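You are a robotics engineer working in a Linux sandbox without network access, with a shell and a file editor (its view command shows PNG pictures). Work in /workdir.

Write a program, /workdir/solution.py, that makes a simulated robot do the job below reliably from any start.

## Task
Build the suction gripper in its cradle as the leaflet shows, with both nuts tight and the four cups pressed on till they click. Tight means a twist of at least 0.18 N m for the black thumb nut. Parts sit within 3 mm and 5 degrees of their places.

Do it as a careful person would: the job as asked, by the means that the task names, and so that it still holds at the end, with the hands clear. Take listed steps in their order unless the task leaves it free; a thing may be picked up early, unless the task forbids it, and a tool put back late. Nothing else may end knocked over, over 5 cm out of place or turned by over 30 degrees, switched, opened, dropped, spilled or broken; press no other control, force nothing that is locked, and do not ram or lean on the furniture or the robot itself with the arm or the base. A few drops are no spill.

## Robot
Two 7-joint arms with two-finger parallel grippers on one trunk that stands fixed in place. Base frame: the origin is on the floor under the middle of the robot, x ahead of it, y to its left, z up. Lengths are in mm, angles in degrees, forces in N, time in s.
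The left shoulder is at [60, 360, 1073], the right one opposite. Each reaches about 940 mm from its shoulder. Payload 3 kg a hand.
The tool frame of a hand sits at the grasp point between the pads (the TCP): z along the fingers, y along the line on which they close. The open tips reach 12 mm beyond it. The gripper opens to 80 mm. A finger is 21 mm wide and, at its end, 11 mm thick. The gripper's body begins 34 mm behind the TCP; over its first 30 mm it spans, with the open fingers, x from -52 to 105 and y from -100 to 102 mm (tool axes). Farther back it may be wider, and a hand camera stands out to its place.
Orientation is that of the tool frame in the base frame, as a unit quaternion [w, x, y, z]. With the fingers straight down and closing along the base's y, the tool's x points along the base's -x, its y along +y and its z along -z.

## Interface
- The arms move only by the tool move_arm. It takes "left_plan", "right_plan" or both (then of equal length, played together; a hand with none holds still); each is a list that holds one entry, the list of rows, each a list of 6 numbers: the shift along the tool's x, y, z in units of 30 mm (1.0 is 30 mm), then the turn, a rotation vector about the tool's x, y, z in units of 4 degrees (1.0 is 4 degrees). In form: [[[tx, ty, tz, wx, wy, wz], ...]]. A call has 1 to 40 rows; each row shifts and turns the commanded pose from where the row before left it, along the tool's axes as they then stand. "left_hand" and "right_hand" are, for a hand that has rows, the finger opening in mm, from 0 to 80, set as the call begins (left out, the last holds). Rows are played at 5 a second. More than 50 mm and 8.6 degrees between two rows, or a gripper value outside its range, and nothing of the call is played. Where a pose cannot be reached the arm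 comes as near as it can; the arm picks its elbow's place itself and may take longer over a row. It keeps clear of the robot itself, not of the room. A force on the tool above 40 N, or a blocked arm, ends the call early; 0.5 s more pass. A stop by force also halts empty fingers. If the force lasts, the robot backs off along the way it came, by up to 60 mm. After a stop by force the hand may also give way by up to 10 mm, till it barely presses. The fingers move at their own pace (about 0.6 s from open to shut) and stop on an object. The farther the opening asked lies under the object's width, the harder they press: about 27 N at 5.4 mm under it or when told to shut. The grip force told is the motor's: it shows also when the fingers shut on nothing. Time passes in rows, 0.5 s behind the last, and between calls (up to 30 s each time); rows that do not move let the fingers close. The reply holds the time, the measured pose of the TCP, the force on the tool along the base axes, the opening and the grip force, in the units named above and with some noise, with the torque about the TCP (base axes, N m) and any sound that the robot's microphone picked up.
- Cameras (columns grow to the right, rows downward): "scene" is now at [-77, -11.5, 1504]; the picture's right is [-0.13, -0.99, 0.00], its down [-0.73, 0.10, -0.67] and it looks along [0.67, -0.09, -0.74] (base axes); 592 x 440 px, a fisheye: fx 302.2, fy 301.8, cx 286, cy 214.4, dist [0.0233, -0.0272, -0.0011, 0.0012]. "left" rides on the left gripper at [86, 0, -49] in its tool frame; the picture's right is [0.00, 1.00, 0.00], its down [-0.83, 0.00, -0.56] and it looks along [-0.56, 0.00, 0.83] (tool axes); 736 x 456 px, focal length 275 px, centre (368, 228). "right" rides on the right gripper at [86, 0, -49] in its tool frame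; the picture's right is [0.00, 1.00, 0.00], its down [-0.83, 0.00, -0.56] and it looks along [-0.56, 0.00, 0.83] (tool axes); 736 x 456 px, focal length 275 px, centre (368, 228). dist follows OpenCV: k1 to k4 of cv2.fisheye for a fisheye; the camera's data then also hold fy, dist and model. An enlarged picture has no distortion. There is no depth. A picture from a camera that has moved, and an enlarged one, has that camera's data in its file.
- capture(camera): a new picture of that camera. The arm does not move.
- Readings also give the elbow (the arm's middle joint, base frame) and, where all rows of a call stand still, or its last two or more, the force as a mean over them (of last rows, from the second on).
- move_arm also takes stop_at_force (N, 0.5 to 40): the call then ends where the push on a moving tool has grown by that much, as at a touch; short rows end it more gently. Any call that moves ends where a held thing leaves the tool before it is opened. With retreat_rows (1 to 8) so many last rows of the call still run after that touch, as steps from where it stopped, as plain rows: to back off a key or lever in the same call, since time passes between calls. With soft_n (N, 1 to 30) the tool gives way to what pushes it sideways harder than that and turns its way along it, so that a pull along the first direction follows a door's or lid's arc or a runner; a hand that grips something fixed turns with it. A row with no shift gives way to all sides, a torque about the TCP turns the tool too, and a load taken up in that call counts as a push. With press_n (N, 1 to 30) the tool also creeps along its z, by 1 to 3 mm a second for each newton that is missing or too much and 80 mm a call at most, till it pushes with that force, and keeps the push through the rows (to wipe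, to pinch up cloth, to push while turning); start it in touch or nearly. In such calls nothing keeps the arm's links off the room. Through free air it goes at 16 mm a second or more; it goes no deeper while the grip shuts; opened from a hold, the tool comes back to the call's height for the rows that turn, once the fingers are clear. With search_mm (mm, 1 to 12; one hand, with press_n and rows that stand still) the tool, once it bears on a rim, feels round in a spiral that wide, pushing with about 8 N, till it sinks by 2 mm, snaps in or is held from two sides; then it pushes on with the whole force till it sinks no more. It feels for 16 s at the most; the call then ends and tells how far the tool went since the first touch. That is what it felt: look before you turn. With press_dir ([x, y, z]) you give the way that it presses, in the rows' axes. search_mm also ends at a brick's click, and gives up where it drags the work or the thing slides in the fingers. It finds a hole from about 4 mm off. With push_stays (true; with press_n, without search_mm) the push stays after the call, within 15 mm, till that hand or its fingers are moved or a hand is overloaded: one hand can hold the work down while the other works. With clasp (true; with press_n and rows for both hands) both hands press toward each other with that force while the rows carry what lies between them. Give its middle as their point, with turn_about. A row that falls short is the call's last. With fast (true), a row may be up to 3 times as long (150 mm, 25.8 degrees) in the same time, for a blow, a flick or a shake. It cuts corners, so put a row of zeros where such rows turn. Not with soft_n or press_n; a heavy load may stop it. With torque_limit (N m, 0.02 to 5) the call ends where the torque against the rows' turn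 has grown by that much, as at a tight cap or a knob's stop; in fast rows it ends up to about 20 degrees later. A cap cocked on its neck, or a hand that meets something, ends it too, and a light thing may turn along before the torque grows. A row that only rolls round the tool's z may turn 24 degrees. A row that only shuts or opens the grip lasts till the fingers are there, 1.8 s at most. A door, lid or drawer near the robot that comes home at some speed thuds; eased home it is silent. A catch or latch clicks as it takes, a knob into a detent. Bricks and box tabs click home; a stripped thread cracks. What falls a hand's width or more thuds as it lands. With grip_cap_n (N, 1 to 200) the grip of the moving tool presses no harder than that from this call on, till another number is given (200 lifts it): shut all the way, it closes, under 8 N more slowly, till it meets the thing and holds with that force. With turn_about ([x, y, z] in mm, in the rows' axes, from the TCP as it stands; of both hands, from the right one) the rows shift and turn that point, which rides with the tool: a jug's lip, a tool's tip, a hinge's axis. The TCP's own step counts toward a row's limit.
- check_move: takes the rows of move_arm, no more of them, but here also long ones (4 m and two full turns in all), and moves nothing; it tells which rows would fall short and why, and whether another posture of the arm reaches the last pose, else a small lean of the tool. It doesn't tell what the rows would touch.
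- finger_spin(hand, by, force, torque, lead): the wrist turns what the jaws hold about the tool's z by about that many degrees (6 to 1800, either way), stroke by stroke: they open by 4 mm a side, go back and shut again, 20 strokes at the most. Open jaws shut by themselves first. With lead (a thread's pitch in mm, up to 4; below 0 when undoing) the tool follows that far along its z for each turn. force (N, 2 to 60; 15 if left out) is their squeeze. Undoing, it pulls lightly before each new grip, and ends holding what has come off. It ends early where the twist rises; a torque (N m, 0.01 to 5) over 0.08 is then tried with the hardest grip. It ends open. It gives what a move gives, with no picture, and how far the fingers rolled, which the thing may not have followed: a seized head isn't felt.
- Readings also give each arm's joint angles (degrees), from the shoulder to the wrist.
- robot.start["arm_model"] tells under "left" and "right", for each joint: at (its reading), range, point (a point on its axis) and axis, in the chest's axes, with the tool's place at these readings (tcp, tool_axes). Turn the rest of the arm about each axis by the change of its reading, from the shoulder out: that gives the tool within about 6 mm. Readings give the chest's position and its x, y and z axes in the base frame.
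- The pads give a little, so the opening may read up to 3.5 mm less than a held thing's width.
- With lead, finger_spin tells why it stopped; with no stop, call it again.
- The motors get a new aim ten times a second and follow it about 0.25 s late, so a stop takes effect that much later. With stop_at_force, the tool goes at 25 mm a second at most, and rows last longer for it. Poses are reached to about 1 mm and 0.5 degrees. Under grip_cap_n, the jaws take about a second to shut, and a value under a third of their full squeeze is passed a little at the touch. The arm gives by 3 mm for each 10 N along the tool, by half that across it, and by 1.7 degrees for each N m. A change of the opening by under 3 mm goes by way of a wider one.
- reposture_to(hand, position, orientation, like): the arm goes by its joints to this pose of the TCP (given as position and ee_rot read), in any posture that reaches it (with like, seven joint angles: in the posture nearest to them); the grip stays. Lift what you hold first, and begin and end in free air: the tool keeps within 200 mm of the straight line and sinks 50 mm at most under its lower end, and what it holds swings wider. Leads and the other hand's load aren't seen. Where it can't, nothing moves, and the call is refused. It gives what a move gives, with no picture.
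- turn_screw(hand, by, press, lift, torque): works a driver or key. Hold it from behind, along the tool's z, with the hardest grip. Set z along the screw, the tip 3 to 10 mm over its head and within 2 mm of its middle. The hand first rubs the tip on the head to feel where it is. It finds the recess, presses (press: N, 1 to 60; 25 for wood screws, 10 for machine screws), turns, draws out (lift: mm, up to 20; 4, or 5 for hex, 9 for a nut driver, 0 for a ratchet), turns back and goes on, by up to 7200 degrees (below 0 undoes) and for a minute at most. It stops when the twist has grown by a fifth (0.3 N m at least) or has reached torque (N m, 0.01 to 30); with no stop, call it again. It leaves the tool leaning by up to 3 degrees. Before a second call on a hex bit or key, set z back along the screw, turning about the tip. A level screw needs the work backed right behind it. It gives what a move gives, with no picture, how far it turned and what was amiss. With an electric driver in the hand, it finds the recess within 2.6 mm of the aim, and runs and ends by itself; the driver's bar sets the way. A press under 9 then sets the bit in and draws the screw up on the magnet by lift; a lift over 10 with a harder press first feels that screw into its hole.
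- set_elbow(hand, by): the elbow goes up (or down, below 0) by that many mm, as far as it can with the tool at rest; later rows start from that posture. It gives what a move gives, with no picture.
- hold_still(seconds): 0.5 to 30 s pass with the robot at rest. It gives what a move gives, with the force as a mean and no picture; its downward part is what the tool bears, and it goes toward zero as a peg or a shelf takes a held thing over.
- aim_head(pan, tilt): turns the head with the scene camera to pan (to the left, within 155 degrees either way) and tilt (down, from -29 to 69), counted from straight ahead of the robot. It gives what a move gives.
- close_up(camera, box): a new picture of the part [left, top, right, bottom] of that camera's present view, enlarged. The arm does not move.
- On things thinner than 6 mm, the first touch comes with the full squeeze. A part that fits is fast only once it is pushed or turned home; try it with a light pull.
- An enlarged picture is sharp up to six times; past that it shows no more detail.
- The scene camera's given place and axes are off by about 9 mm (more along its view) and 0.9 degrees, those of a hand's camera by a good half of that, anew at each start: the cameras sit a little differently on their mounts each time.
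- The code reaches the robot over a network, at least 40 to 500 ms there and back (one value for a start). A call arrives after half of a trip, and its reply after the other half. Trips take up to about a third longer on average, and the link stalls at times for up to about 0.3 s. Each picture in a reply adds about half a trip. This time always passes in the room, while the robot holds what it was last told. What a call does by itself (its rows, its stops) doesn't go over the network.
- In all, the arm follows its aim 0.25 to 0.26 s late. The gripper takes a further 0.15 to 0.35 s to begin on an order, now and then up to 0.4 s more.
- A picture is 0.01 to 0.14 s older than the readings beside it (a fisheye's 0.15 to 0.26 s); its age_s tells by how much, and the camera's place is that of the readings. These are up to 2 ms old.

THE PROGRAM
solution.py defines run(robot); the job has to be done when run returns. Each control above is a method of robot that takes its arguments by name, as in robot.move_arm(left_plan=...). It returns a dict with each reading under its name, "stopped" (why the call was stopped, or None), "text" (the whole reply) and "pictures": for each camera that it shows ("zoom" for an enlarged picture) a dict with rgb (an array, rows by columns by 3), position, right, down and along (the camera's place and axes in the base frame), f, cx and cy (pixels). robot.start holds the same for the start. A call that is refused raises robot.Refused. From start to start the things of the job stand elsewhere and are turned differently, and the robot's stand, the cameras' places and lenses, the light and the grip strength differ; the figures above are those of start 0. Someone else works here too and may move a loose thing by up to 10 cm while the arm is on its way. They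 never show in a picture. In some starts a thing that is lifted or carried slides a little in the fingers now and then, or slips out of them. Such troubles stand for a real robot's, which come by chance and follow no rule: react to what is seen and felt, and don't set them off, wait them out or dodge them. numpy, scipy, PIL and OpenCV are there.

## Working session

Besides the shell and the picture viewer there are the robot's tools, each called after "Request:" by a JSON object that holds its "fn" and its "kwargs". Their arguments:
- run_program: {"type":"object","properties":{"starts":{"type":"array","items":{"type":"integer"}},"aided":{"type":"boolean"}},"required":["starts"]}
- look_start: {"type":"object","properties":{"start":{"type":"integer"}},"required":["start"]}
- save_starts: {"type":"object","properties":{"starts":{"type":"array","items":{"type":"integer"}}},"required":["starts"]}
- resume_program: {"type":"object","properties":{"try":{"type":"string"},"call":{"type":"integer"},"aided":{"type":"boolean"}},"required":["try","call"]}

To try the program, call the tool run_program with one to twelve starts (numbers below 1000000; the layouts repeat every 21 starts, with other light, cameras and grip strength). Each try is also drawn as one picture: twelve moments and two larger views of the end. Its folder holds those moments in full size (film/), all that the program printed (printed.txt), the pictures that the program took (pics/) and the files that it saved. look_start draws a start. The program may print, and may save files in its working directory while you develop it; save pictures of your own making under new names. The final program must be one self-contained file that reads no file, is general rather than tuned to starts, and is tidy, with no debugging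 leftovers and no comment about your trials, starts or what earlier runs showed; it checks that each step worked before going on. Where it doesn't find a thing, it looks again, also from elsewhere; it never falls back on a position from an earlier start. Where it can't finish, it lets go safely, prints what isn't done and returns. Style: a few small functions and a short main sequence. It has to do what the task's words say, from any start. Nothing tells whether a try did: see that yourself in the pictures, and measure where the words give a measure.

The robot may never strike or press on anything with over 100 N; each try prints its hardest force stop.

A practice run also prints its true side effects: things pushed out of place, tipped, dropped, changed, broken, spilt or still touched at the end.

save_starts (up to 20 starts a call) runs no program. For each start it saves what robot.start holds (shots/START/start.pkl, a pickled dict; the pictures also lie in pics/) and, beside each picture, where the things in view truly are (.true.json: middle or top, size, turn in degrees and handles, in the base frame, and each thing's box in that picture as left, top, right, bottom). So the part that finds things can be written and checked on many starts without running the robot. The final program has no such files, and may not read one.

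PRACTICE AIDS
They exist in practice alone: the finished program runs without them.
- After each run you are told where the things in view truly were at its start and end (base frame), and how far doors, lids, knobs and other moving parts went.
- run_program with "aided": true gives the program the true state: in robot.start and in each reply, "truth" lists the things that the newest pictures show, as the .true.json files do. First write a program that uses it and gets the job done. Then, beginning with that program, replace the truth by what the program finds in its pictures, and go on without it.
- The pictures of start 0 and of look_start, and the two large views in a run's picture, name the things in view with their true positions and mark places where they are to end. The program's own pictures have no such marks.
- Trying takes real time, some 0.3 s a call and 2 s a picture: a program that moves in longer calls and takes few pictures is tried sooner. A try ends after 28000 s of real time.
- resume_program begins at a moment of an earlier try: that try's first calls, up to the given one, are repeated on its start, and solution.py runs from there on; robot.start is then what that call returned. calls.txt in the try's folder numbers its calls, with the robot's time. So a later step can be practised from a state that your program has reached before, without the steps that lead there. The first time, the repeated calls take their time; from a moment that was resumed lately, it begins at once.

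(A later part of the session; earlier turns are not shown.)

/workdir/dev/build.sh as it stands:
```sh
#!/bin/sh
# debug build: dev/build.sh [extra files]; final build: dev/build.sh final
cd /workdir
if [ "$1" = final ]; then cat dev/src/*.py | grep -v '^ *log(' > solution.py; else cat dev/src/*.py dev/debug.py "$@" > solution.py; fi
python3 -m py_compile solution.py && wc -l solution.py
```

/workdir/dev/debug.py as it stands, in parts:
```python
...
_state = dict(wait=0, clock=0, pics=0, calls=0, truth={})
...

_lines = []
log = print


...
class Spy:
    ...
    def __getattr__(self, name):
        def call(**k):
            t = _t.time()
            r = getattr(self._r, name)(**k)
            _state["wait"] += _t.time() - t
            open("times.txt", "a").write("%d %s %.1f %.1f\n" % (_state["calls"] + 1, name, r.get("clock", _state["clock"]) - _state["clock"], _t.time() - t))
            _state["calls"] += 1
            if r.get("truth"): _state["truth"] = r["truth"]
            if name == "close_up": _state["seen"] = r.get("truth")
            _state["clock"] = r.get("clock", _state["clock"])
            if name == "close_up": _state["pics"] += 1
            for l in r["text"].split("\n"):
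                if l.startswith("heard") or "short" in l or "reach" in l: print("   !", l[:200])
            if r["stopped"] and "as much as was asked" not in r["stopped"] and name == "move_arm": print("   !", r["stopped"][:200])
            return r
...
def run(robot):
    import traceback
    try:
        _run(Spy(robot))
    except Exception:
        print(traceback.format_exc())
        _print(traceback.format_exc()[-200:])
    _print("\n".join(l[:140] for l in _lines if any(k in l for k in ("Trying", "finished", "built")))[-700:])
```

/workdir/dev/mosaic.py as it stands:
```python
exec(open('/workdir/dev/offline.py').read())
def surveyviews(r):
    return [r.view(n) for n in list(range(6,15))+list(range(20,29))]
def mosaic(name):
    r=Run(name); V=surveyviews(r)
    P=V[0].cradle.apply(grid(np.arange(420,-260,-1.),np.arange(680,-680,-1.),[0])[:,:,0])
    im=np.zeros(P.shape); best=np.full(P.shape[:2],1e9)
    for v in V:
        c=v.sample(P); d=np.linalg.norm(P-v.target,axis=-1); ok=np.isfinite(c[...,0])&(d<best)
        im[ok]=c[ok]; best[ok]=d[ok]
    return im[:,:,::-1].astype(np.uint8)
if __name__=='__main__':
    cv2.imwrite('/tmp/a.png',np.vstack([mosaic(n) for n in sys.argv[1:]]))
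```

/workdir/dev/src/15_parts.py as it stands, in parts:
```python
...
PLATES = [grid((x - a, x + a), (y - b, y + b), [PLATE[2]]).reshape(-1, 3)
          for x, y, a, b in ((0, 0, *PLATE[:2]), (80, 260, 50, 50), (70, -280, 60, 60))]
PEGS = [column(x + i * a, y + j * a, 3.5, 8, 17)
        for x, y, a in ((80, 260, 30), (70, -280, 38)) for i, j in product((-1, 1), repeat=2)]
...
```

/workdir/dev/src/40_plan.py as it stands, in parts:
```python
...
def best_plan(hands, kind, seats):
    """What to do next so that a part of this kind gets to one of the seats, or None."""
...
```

View /tmp/a.png

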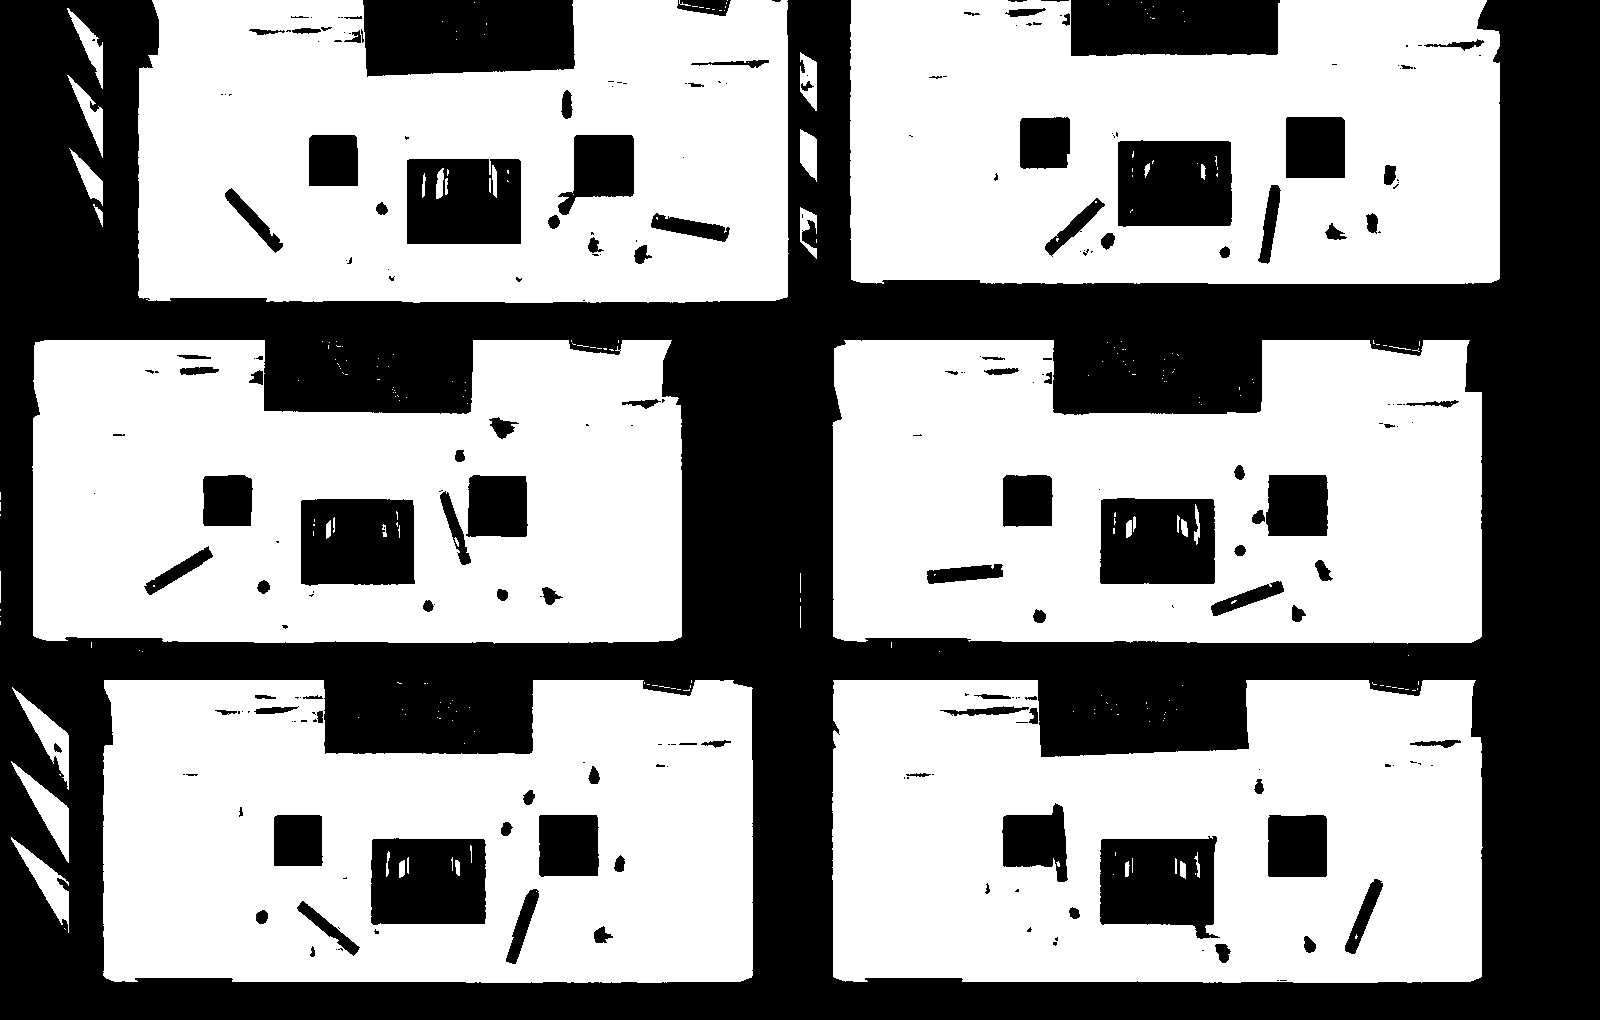

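```bash
cd /workdir && python3 - <<'E'
s=open('dev/debug.py').read()
s=s.replace('''            _state["calls"] += 1
''','''            _state["calls"] += 1
            if _state["clock"] > LIMIT or sum("RESURVEY" in l for l in _lines) > 2: raise SystemError("debug cap")
''').replace('_lines = []\n','_lines = []\nLIMIT = 2300\n')
s=s.replace('''for l in _lines if any(k in l for k in ("Trying", "finished", "built")))[-700:])''','''for l in _lines if any(k in l for k in ("finished", "built")))[-300:])''')
open('dev/debug.py','w').write(s)
E
dev/build.sh
```

```text
1332 solution.py
```

Request:
{"fn": "run_program", "kwargs": {"starts": [0,3,5,6,7,8,10,12,13,17,19,20], "aided": true}}

```text
start 0: the program ran to its end; ended at 2320 s after 527 calls; force stops 0; side effects: none; picture: runs/018_start0/film.png
truly, at the start (base frame, mm): cup bar middle [674.0, 289.0, 760.0], turned -48.0 degrees; white sleeve middle [596.0, 99.0, 749.0], turned -114.0 degrees; white sleeve middle [561.0, -239.0, 749.0], turned -101.0 degrees; cup bar middle [660.0, -579.0, 760.0], turned 169.0 degrees; white sleeve middle [844.0, -15.0, 749.0], turned -55.0 degrees; white sleeve middle [563.0, 14.0, 749.0], turned 140.0 degrees; black thumb nut middle [698.0, 34.0, 748.0], turned 146.0 degrees; orange suction cup middle [891.0, -334.0, 756.0], turned 157.0 degrees; orange suction cup middle [624.0, -388.0, 756.0], turned 30.0 degrees; black thumb nut middle [673.0, -308.0, 748.0], turned -85.0 degrees; orange suction cup middle [601.0, -481.0, 756.0], turned -65.0 degrees; orange suction cup middle [709.0, -336.0, 753.0], turned 9.0 degrees
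truly, at the end (base frame, mm): cup bar middle [674.0, 289.0, 760.0], turned -48.0 degrees; white sleeve middle [596.0, 99.0, 749.0], turned -114.0 degrees; white sleeve middle [561.0, -239.0, 749.0], turned -101.0 degrees; cup bar middle [660.0, -579.0, 760.0], turned 169.0 degrees; white sleeve middle [844.0, -15.0, 749.0], turned -55.0 degrees; white sleeve middle [563.0, 14.0, 749.0], turned 140.0 degrees; black thumb nut middle [698.0, 34.0, 748.0], turned 146.0 degrees; orange suction cup middle [624.0, -388.0, 756.0], turned 30.0 degrees; black thumb nut middle [673.0, -308.0, 748.0], turned -85.0 degrees; orange suction cup middle [601.0, -481.0, 756.0], turned -65.0 degrees; orange suction cup middle [593.0, -317.0, 756.0], turned 69.0 degrees; gripper beam middle [714.0, -129.0, 775.0], turned -90.0 degrees; gripper leaflet middle [1065.0, -139.0, 873.0], turned -88.0 degrees
("RESURVEY" in l for l in _lines) > 2: raise SystemError("debug cap")
                                                                            ^^^^^^^^^^^^^^^^^^^^^^^^^^^^^^
SystemError: debug cap

start 3: the program ran to its end; ended at 1501 s after 420 calls; force stops 0; side effects: none; picture: runs/018_start3/film.png
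truly, at the start (base frame, mm): cup bar middle [885.0, 334.0, 760.0], turned 170.0 degrees; white sleeve middle [587.0, 262.0, 749.0], turned -13.0 degrees; white sleeve middle [609.0, 152.0, 749.0], turned -53.0 degrees; cup bar middle [674.0, -163.0, 760.0], turned -85.0 degrees; white sleeve middle [655.0, 335.0, 749.0], turned 35.0 degrees; white sleeve middle [605.0, 93.0, 747.0], turned -86.0 degrees; black thumb nut middle [813.0, 156.0, 748.0], turned 20.0 degrees; orange suction cup middle [549.0, -228.0, 756.0], turned -177.0 degrees; orange suction cup middle [560.0, -18.0, 756.0], turned -123.0 degrees; black thumb nut middle [620.0, -256.0, 748.0], turned -123.0 degrees; orange suction cup middle [729.0, -280.0, 764.0], turned -51.0 degrees; orange suction cup middle [903.0, -218.0, 756.0], turned -37.0 degrees; gripper beam middle [714.0, 12.0, 775.0], turned -90.0 degrees
truly, at the end (base frame, mm): cup bar middle [715.0, 90.0, 804.0], turned 90.0 degrees; white sleeve middle [774.0, 90.0, 805.0], turned -14.0 degrees; white sleeve middle [655.0, 90.0, 805.0], turned -63.0 degrees; cup bar middle [714.0, -66.0, 804.0], turned -90.0 degrees; white sleeve middle [654.0, -66.0, 805.0], turned 4.0 degrees; white sleeve middle [774.0, -67.0, 805.0], turned 53.0 degrees; black thumb nut middle [714.0, 90.0, 804.0], turned 22.0 degrees; orange suction cup middle [655.0, 90.0, 830.0], turned -162.0 degrees; orange suction cup middle [654.0, -66.0, 830.0], turned -123.0 degrees; black thumb nut middle [713.0, -66.0, 804.0], turned -133.0 degrees; orange suction cup middle [774.0, -67.0, 830.0], turned -37.0 degrees; orange suction cup middle [775.0, 90.0, 830.0], turned -21.0 degrees
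1495 c419 p140 [w2187 r1783 u192] The suction gripper is built.

start 5: the program ran to its end; ended at 1408 s after 421 calls; force stops 0; side effects: lifter sleeve0 on the floor; picture: runs/018_start5/film.png
truly, at the start (base frame, mm): cup bar middle [657.0, 191.0, 760.0], turned -112.0 degrees; white sleeve middle [903.0, 151.0, 749.0], turned 5.0 degrees; white sleeve middle [764.0, 128.0, 749.0], turned 57.0 degrees; cup bar middle [631.0, -182.0, 760.0], turned -162.0 degrees; white sleeve middle [612.0, -48.0, 749.0], turned -132.0 degrees; white sleeve middle [847.0, 343.0, 749.0], turned -110.0 degrees; black thumb nut middle [639.0, 345.0, 748.0], turned 103.0 degrees; orange suction cup middle [753.0, -227.0, 756.0], turned 92.0 degrees; orange suction cup middle [926.0, -397.0, 756.0], turned -138.0 degrees; black thumb nut middle [691.0, -437.0, 748.0], turned 27.0 degrees; orange suction cup middle [895.0, -197.0, 756.0], turned 89.0 degrees; orange suction cup middle [705.0, -363.0, 756.0], turned 133.0 degrees; gripper beam middle [749.0, -23.0, 775.0], turned -90.0 degrees
truly, at the end (base frame, mm): cup bar middle [748.0, 55.0, 804.0], turned -90.0 degrees; white sleeve middle [451.0, -406.0, 7.0], turned 153.0 degrees; white sleeve middle [690.0, -101.0, 805.0], turned 74.0 degrees; cup bar middle [750.0, -101.0, 804.0], turned 90.0 degrees; white sleeve middle [688.0, 55.0, 805.0], turned -131.0 degrees; white sleeve middle [808.0, 56.0, 805.0], turned -80.0 degrees; black thumb nut middle [748.0, 55.0, 804.0], turned 29.0 degrees; orange suction cup middle [753.0, -227.0, 756.0], turned 92.0 degrees; orange suction cup middle [926.0, -397.0, 756.0], turned -138.0 degrees; black thumb nut middle [750.0, -101.0, 804.0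], turned 20.0 degrees; orange suction cup middle [895.0, -197.0, 756.0], turned 89.0 degrees; orange suction cup middle [705.0, -363.0, 756.0], turned 133.0 degrees
1403 c420 p162 [w2166 r1723 u234] Not finished: no sleeve was found within reach.

start 6: the program ran to its end; ended at 618 s after 233 calls; force stops 0; side effects: none; picture: runs/018_start6/film.png
truly, at the start (base frame, mm): cup bar middle [663.0, 247.0, 760.0], turned 45.0 degrees; white sleeve middle [847.0, 167.0, 747.0], turned -63.0 degrees; white sleeve middle [612.0, 225.0, 749.0], turned -86.0 degrees; cup bar middle [666.0, -143.0, 760.0], turned -99.0 degrees; white sleeve middle [677.0, 146.0, 757.0], turned 157.0 degrees; white sleeve middle [762.0, 406.0, 749.0], turned -35.0 degrees; black thumb nut middle [610.0, -53.0, 748.0], turned 125.0 degrees; orange suction cup middle [757.0, -378.0, 756.0], turned -177.0 degrees; orange suction cup middle [819.0, -224.0, 764.0], turned 93.0 degrees; black thumb nut middle [631.0, 184.0, 748.0], turned -44.0 degrees; orange suction cup middle [650.0, -264.0, 756.0], turned -121.0 degrees; orange suction cup middle [663.0, -346.0, 756.0], turned 68.0 degrees; gripper beam middle [749.0, 47.0, 775.0], turned -90.0 degrees
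truly, at the end (base frame, mm): cup bar middle [749.0, 126.0, 804.0], turned 90.0 degrees; white sleeve middle [707.0, 329.0, 747.0], turned -135.0 degrees; white sleeve middle [612.0, 225.0, 749.0], turned -86.0 degrees; cup bar middle [750.0, -7.0, 803.0], turned -90.0 degrees; white sleeve middle [612.0, 64.0, 749.0], turned 141.0 degrees; white sleeve middle [762.0, 406.0, 749.0], turned -35.0 degrees; black thumb nut middle [610.0, -53.0, 748.0], turned 125.0 degrees; orange suction cup middle [757.0, -378.0, 756.0], turned -177.0 degrees; orange suction cup middle [819.0, -224.0, 764.0], turned 93.0 degrees; black thumb nut middle [631.0, 184.0, 748.0], turned -44.0 degrees; orange suction cup middle [650.0, -264.0, 756.0], turned -121.0 degrees; orange suction cup middle [663.0, -346.0, 756.0], turned 68.0 degrees
 610 c232 p92 [w997 r692 u135] Not finished: no cup bar was found within reach.

start 7: the program ran to its end; ended at 1689 s after 470 calls; force stops 0; side effects: none; picture: runs/018_start7/film.png
truly, at the start (base frame, mm): cup bar middle [677.0, 146.0, 760.0], turned 169.0 degrees; white sleeve middle [827.0, 235.0, 749.0], turned 94.0 degrees; white sleeve middle [827.0, 43.0, 749.0], turned 124.0 degrees; cup bar middle [684.0, -304.0, 760.0], turned -90.0 degrees; white sleeve middle [563.0, -93.0, 749.0], turned -71.0 degrees; white sleeve middle [875.0, 71.0, 749.0], turned -78.0 degrees; black thumb nut middle [744.0, 32.0, 748.0], turned 77.0 degrees; orange suction cup middle [623.0, -493.0, 756.0], turned -33.0 degrees; orange suction cup middle [834.0, -258.0, 756.0], turned -35.0 degrees; black thumb nut middle [650.0, -412.0, 748.0], turned 127.0 degrees; orange suction cup middle [921.0, -493.0, 756.0],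 turned -93.0 degrees; orange suction cup middle [860.0, -410.0, 753.0], turned 87.0 degrees; gripper beam middle [714.0, -129.0, 775.0], turned -90.0 degrees
truly, at the end (base frame, mm): cup bar middle [714.0, -52.0, 804.0], turned -90.0 degrees; white sleeve middle [655.0, -52.0, 805.0], turned 79.0 degrees; white sleeve middle [775.0, -53.0, 805.0], turned 124.0 degrees; cup bar middle [713.0, -208.0, 804.0], turned 89.0 degrees; white sleeve middle [653.0, -207.0, 805.0], turned -9.0 degrees; white sleeve middle [772.0, -209.0, 805.0], turned 54.0 degrees; black thumb nut middle [714.0, -52.0, 804.0], turned 52.0 degrees; orange suction cup middle [654.0, -51.0, 830.0], turned 94.0 degrees; orange suction cup middle [773.0, -209.0, 830.0], turned 40.0 degrees; black thumb nut middle [713.0, -208.0, 804.0], turned 124.0 degrees; orange suction cup middle [653.0, -207.0, 830.0], turned -48.0 degrees; orange suction cup middle [774.0, -52.0, 830.0], turned 154.0 degrees
1683 c469 p157 [w2391 r1935 u207] The suction gripper is built.

start 8: the program ran to its end; ended at 467 s after 184 calls; force stops 0; side effects: none; picture: runs/018_start8/film.png
truly, at the start (base frame, mm): cup bar middle [621.0, 141.0, 760.0], turned 140.0 degrees; white sleeve middle [615.0, 44.0, 749.0], turned 31.0 degrees; white sleeve middle [848.0, 317.0, 749.0], turned 128.0 degrees; cup bar middle [623.0, -246.0, 760.0], turned -109.0 degrees; white sleeve middle [724.0, 108.0, 749.0], turned -158.0 degrees; white sleeve middle [571.0, 173.0, 749.0], turned 83.0 degrees; black thumb nut middle [641.0, 275.0, 748.0], turned 82.0 degrees; orange suction cup middle [602.0, -401.0, 756.0], turned -20.0 degrees; orange suction cup middle [816.0, -213.0, 756.0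], turned 88.0 degrees; black thumb nut middle [919.0, -389.0, 748.0], turned 13.0 degrees; orange suction cup middle [743.0, -440.0, 756.0], turned -98.0 degrees; orange suction cup middle [878.0, -257.0, 756.0], turned -35.0 degrees; gripper beam middle [714.0, -59.0, 775.0], turned -90.0 degrees
truly, at the end (base frame, mm): cup bar middle [714.0, 18.0, 804.0], turned 90.0 degrees; white sleeve middle [615.0, 44.0, 749.0], turned 31.0 degrees; white sleeve middle [848.0, 317.0, 749.0], turned 128.0 degrees; cup bar middle [714.0, -91.0, 776.0], turned 90.0 degrees; white sleeve middle [724.0, 108.0, 749.0], turned -158.0 degrees; white sleeve middle [571.0, 173.0, 749.0], turned 83.0 degrees; black thumb nut middle [641.0, 275.0, 748.0], turned 82.0 degrees; orange suction cup middle [602.0, -401.0, 756.0], turned -20.0 degrees; orange suction cup middle [816.0, -213.0, 756.0], turned 88.0 degrees; black thumb nut middle [919.0, -389.0, 748.0], turned 13.0 degrees; orange suction cup middle [743.0, -440.0, 756.0], turned -98.0 degrees; orange suction cup middle [878.0, -257.0, 756.0], turned -35.0 degrees
 460 c183 p80 [w795 r520 u103] Not finished: no cup bar was found within reach.

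start 10: the program ran to its end; ended at 1428 s after 455 calls; force stops 0; side effects: none; picture: runs/018_start10/film.png
truly, at the start (base frame, mm): cup bar middle [608.0, 235.0, 760.0], turned 25.0 degrees; white sleeve middle [925.0, 287.0, 749.0], turned 115.0 degrees; white sleeve middle [679.0, 339.0, 749.0], turned -105.0 degrees; cup bar middle [639.0, -223.0, 760.0], turned 175.0 degrees; white sleeve middle [595.0, 131.0, 749.0], turned -146.0 degrees; white sleeve middle [728.0, 204.0, 749.0], turned 159.0 degrees; black thumb nut middle [760.0, 394.0, 748.0], turned 23.0 degrees; orange suction cup middle [564.0, -116.0, 756.0], turned 99.0 degrees; orange suction cup middle [919.0, -226.0, 756.0], turned 1.0 degrees; black thumb nut middle [557.0, -38.0, 748.0], turned 64.0 degrees; orange suction cup middle [832.0, -426.0, 756.0], turned -179.0 degrees; orange suction cup middle [556.0, -295.0, 756.0], turned -160.0 degrees; gripper beam middle [714.0, 12.0, 775.0], turned -90.0 degrees
truly, at the end (base frame, mm): cup bar middle [715.0, 90.0, 804.0], turned 88.0 degrees; white sleeve middle [653.0, -64.0, 805.0], turned 172.0 degrees; white sleeve middle [773.0, -69.0, 805.0], turned -100.0 degrees; cup bar middle [713.0, -66.0, 804.0], turned 88.0 degrees; white sleeve middle [655.0, 91.0, 805.0], turned 123.0 degrees; white sleeve middle [775.0, 87.0, 805.0], turned -157.0 degrees; black thumb nut middle [714.0, 90.0, 804.0], turned -33.0 degrees; orange suction cup middle [653.0, -64.0, 830.0], turned 99.0 degrees; orange suction cup middle [775.0, 88.0, 830.0], turned 17.0 degrees; black thumb nut middle [713.0, -66.0, 804.0], turned -6.0 degrees; orange suction cup middle [655.0, 92.0, 830.0], turned -124.0 degrees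; orange suction cup middle [773.0, -68.0, 830.0], turned -146.0 degrees
1423 c454 p159 [w2118 r1752 u175] The suction gripper is built.

start 12: the program ran to its end; ended at 1086 s after 326 calls; force stops 0; side effects: none; picture: runs/018_start12/film.png
truly, at the start (base frame, mm): cup bar middle [655.0, 440.0, 760.0], turned 31.0 degrees; white sleeve middle [549.0, 227.0, 749.0], turned -67.0 degrees; white sleeve middle [612.0, 176.0, 749.0], turned 164.0 degrees; cup bar middle [741.0, -113.0, 760.0], turned -72.0 degrees; white sleeve middle [781.0, 370.0, 757.0], turned -75.0 degrees; white sleeve middle [718.0, 241.0, 749.0], turned 18.0 degrees; black thumb nut middle [622.0, 270.0, 748.0], turned 117.0 degrees; orange suction cup middle [931.0, -205.0, 756.0], turned 126.0 degrees; orange suction cup middle [586.0, -58.0, 756.0], turned 172.0 degrees; black thumb nut middle [607.0, -207.0, 748.0], turned -84.0 degrees; orange suction cup middle [883.0, -122.0, 756.0], turned 49.0 degrees; orange suction cup middle [599.0, -301.0, 756.0], turned 75.0 degrees; gripper beam middle [714.0, 83.0, 775.0], turned -90.0 degrees
truly, at the end (base frame, mm): cup bar middle [714.0, 160.0, 804.0], turned 89.0 degrees; white sleeve middle [654.0, 161.0, 805.0], turned -69.0 degrees; white sleeve middle [654.0, 5.0, 805.0], turned 57.0 degrees; cup bar middle [714.0, 4.0, 804.0], turned 90.0 degrees; white sleeve middle [781.0, 370.0, 757.0], turned -75.0 degrees; white sleeve middle [774.0, 160.0, 805.0], turned 33.0 degrees; black thumb nut middle [714.0, 160.0, 804.0], turned 98.0 degrees; orange suction cup middle [931.0, -205.0, 756.0], turned 126.0 degrees; orange suction cup middle [586.0, -58.0, 756.0], turned 172.0 degrees; black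 thumb nut middle [713.0, 4.0, 804.0], turned -95.0 degrees; orange suction cup middle [883.0, -122.0, 756.0], turned 49.0 degrees; orange suction cup middle [599.0, -301.0, 756.0], turned 75.0 degrees
1079 c325 p123 [w1738 r1391 u150] Not finished: no sleeve was found within reach.

start 13: the program ran to its end; ended at 1452 s after 403 calls; force stops 0; side effects: none; picture: runs/018_start13/film.png
truly, at the start (base frame, mm): cup bar middle [641.0, 86.0, 760.0], turned -78.0 degrees; white sleeve middle [715.0, 336.0, 749.0], turned -65.0 degrees; white sleeve middle [598.0, 240.0, 749.0], turned -162.0 degrees; cup bar middle [723.0, -248.0, 760.0], turned -65.0 degrees; white sleeve middle [556.0, -15.0, 749.0], turned -48.0 degrees; white sleeve middle [913.0, 118.0, 749.0], turned -141.0 degrees; black thumb nut middle [675.0, 220.0, 748.0], turned 20.0 degrees; orange suction cup middle [608.0, -343.0, 756.0], turned -64.0 degrees; orange suction cup middle [863.0, -250.0, 756.0], turned 42.0 degrees; black thumb nut middle [579.0, -103.0, 748.0], turned 155.0 degrees; orange suction cup middle [668.0, -481.0, 756.0], turned 71.0 degrees; orange suction cup middle [842.0, -468.0, 756.0], turned -165.0 degrees; gripper beam middle [714.0, -59.0, 775.0], turned -90.0 degrees
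truly, at the end (base frame, mm): cup bar middle [714.0, 20.0, 804.0], turned -89.0 degrees; white sleeve middle [774.0, 20.0, 805.0], turned -96.0 degrees; white sleeve middle [654.0, -135.0, 805.0], turned 167.0 degrees; cup bar middle [714.0, -136.0, 804.0], turned 90.0 degrees; white sleeve middle [654.0, 19.0, 805.0], turned -35.0 degrees; white sleeve middle [774.0, -137.0, 805.0], turned -28.0 degrees; black thumb nut middle [714.0, 20.0, 804.0], turned -20.0 degrees; orange suction cup middle [654.0, -136.0, 830.0], turned -49.0 degrees; orange suction cup middle [774.0, 20.0, 830.0], turned 72.0 degrees; black thumb nut middle [714.0, -136.0, 804.0], turned 69.0 degrees; orange suction cup middle [774.0, -137.0, 830.0], turned 101.0 degrees; orange suction cup middle [654.0, 19.0, 830.0], turned -120.0 degrees
1446 c402 p133 [w2170 r1774 u173] The suction gripper is built.

start 17: the program ran to its end; ended at 1610 s after 473 calls; force stops 0; side effects: none; picture: runs/018_start17/film.png
truly, at the start (base frame, mm): cup bar middle [648.0, 467.0, 760.0], turned 5.0 degrees; white sleeve middle [946.0, 422.0, 749.0], turned 157.0 degrees; white sleeve middle [820.0, 344.0, 757.0], turned 117.0 degrees; cup bar middle [600.0, -97.0, 760.0], turned -160.0 degrees; white sleeve middle [824.0, 197.0, 749.0], turned -27.0 degrees; white sleeve middle [587.0, 48.0, 749.0], turned -126.0 degrees; black thumb nut middle [563.0, 318.0, 748.0], turned 127.0 degrees; orange suction cup middle [565.0, -195.0, 756.0], turned -9.0 degrees; orange suction cup middle [849.0, -81.0, 756.0], turned 38.0 degrees; black thumb nut middle [695.0, -82.0, 748.0], turned 163.0 degrees; orange suction cup middle [760.0, -116.0, 756.0], turned 8.0 degrees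; orange suction cup middle [647.0, -250.0, 756.0], turned 40.0 degrees; gripper beam middle [714.0, 83.0, 775.0], turned -90.0 degrees
truly, at the end (base frame, mm): cup bar middle [715.0, 160.0, 804.0], turned 89.0 degrees; white sleeve middle [655.0, 160.0, 805.0], turned 174.0 degrees; white sleeve middle [772.0, 4.0, 805.0], turned 117.0 degrees; cup bar middle [712.0, 4.0, 804.0], turned -91.0 degrees; white sleeve middle [774.0, 159.0, 805.0], turned -130.0 degrees; white sleeve middle [653.0, 6.0, 805.0], turned 158.0 degrees; black thumb nut middle [714.0, 160.0, 804.0], turned 83.0 degrees; orange suction cup middle [655.0, 161.0, 830.0], turned 20.0 degrees; orange suction cup middle [775.0, 159.0, 830.0], turned 52.0 degrees; black thumb nut middle [713.0, 4.0, 804.0], turned 137.0 degrees; orange suction cup middle [652.0, 5.0, 830.0], turned 23.0 degrees; orange suction cup middle [772.0, 3.0, 830.0], turned 55.0 degrees
1605 c472 p164 [w2357 r1869 u251] The suction gripper is built.

start 19: the program ran to its end; ended at 1855 s after 573 calls; force stops 16, the hardest at 48 N; side effects: none; picture: runs/018_start19/film.png
truly, at the start (base frame, mm): cup bar middle [790.0, 277.0, 760.0], turned 94.0 degrees; white sleeve middle [620.0, 340.0, 749.0], turned -76.0 degrees; white sleeve middle [700.0, 364.0, 749.0], turned -29.0 degrees; cup bar middle [642.0, -329.0, 760.0], turned -112.0 degrees; white sleeve middle [697.0, 424.0, 749.0], turned -42.0 degrees; white sleeve middle [594.0, 286.0, 749.0], turned 151.0 degrees; black thumb nut middle [651.0, 248.0, 748.0], turned -30.0 degrees; orange suction cup middle [789.0, -32.0, 764.0], turned 42.0 degrees; orange suction cup middle [564.0, -50.0, 756.0], turned -116.0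 degrees; black thumb nut middle [584.0, -222.0, 748.0], turned 180.0 degrees; orange suction cup middle [612.0, -4.0, 756.0], turned -85.0 degrees; orange suction cup middle [901.0, -120.0, 756.0], turned -83.0 degrees; gripper beam middle [714.0, 83.0, 775.0], turned -90.0 degrees
truly, at the end (base frame, mm): cup bar middle [714.0, 161.0, 804.0], turned 89.0 degrees; white sleeve middle [653.0, 7.0, 805.0], turned -107.0 degrees; white sleeve middle [773.0, 160.0, 805.0], turned -42.0 degrees; cup bar middle [713.0, 5.0, 804.0], turned -91.0 degrees; white sleeve middle [772.0, 4.0, 805.0], turned -57.0 degrees; white sleeve middle [654.0, 162.0, 805.0], turned 149.0 degrees; black thumb nut middle [714.0, 162.0, 804.0], turned -58.0 degrees; orange suction cup middle [773.0, 4.0, 830.0], turned 11.0 degrees; orange suction cup middle [654.0, 162.0, 830.0], turned -72.0 degrees; black thumb nut middle [713.0, 6.0, 804.0], turned 169.0 degrees; orange suction cup middle [653.0, 7.0, 830.0], turned -49.0 degrees; orange suction cup middle [774.0, 161.0, 830.0], turned 146.0 degrees
1851 c572 p190 [w2691 r2160 u310] The suction gripper is built.

start 20: the program ran to its end; ended at 1477 s after 402 calls; force stops 0; side effects: none; picture: runs/018_start20/film.png
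truly, at the start (base frame, mm): cup bar middle [629.0, 149.0, 760.0], turned -107.0 degrees; white sleeve middle [575.0, -157.0, 749.0], turned 144.0 degrees; white sleeve middle [772.0, 354.0, 749.0], turned -55.0 degrees; cup bar middle [868.0, -228.0, 760.0], turned 41.0 degrees; white sleeve middle [570.0, -35.0, 749.0], turned 168.0 degrees; white sleeve middle [811.0, 116.0, 749.0], turned 168.0 degrees; black thumb nut middle [600.0, 273.0, 748.0], turned 20.0 degrees; orange suction cup middle [564.0, -343.0, 756.0], turned 74.0 degrees; orange suction cup middle [782.0, -473.0, 756.0], turned -26.0 degrees; black thumb nut middle [552.0, 12.0, 748.0], turned -2.0 degrees; orange suction cup middle [685.0, -257.0, 756.0], turned 28.0 degrees; orange suction cup middle [680.0, -420.0, 756.0], turned 27.0 degrees; gripper beam middle [714.0, -59.0, 775.0], turned -90.0 degrees
truly, at the end (base frame, mm): cup bar middle [714.0, 20.0, 804.0], turned -90.0 degrees; white sleeve middle [652.0, -134.0, 805.0], turned 160.0 degrees; white sleeve middle [774.0, 19.0, 805.0], turned -87.0 degrees; cup bar middle [713.0, -136.0, 804.0], turned 89.0 degrees; white sleeve middle [655.0, 20.0, 805.0], turned 176.0 degrees; white sleeve middle [772.0, -137.0, 805.0], turned 153.0 degrees; black thumb nut middle [713.0, -136.0, 804.0], turned -37.0 degrees; orange suction cup middle [654.0, 20.0, 830.0], turned 104.0 degrees; orange suction cup middle [774.0, 20.0, 830.0], turned -11.0 degrees; black thumb nut middle [714.0, 20.0, 804.0], turned -56.0 degrees; orange suction cup middle [653.0, -135.0, 830.0], turned 28.0 degrees; orange suction cup middle [773.0, -137.0, 830.0], turned 42.0 degrees
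1471 c401 p133 [w2209 r1795 u214] The suction gripper is built.
```

```bash
cd /workdir && wc -l dev/src/*.py && ls
```

```text
  116 dev/src/10_base.py
  159 dev/src/15_parts.py
   34 dev/src/20_view.py
  215 dev/src/25_see.py
   73 dev/src/28_bench.py
  165 dev/src/30_hand.py
  117 dev/src/40_plan.py
  114 dev/src/50_look.py
  260 dev/src/60_steps.py
 1253 total
__pycache__
dev
pics
runs
shots
solution.py
start0
```

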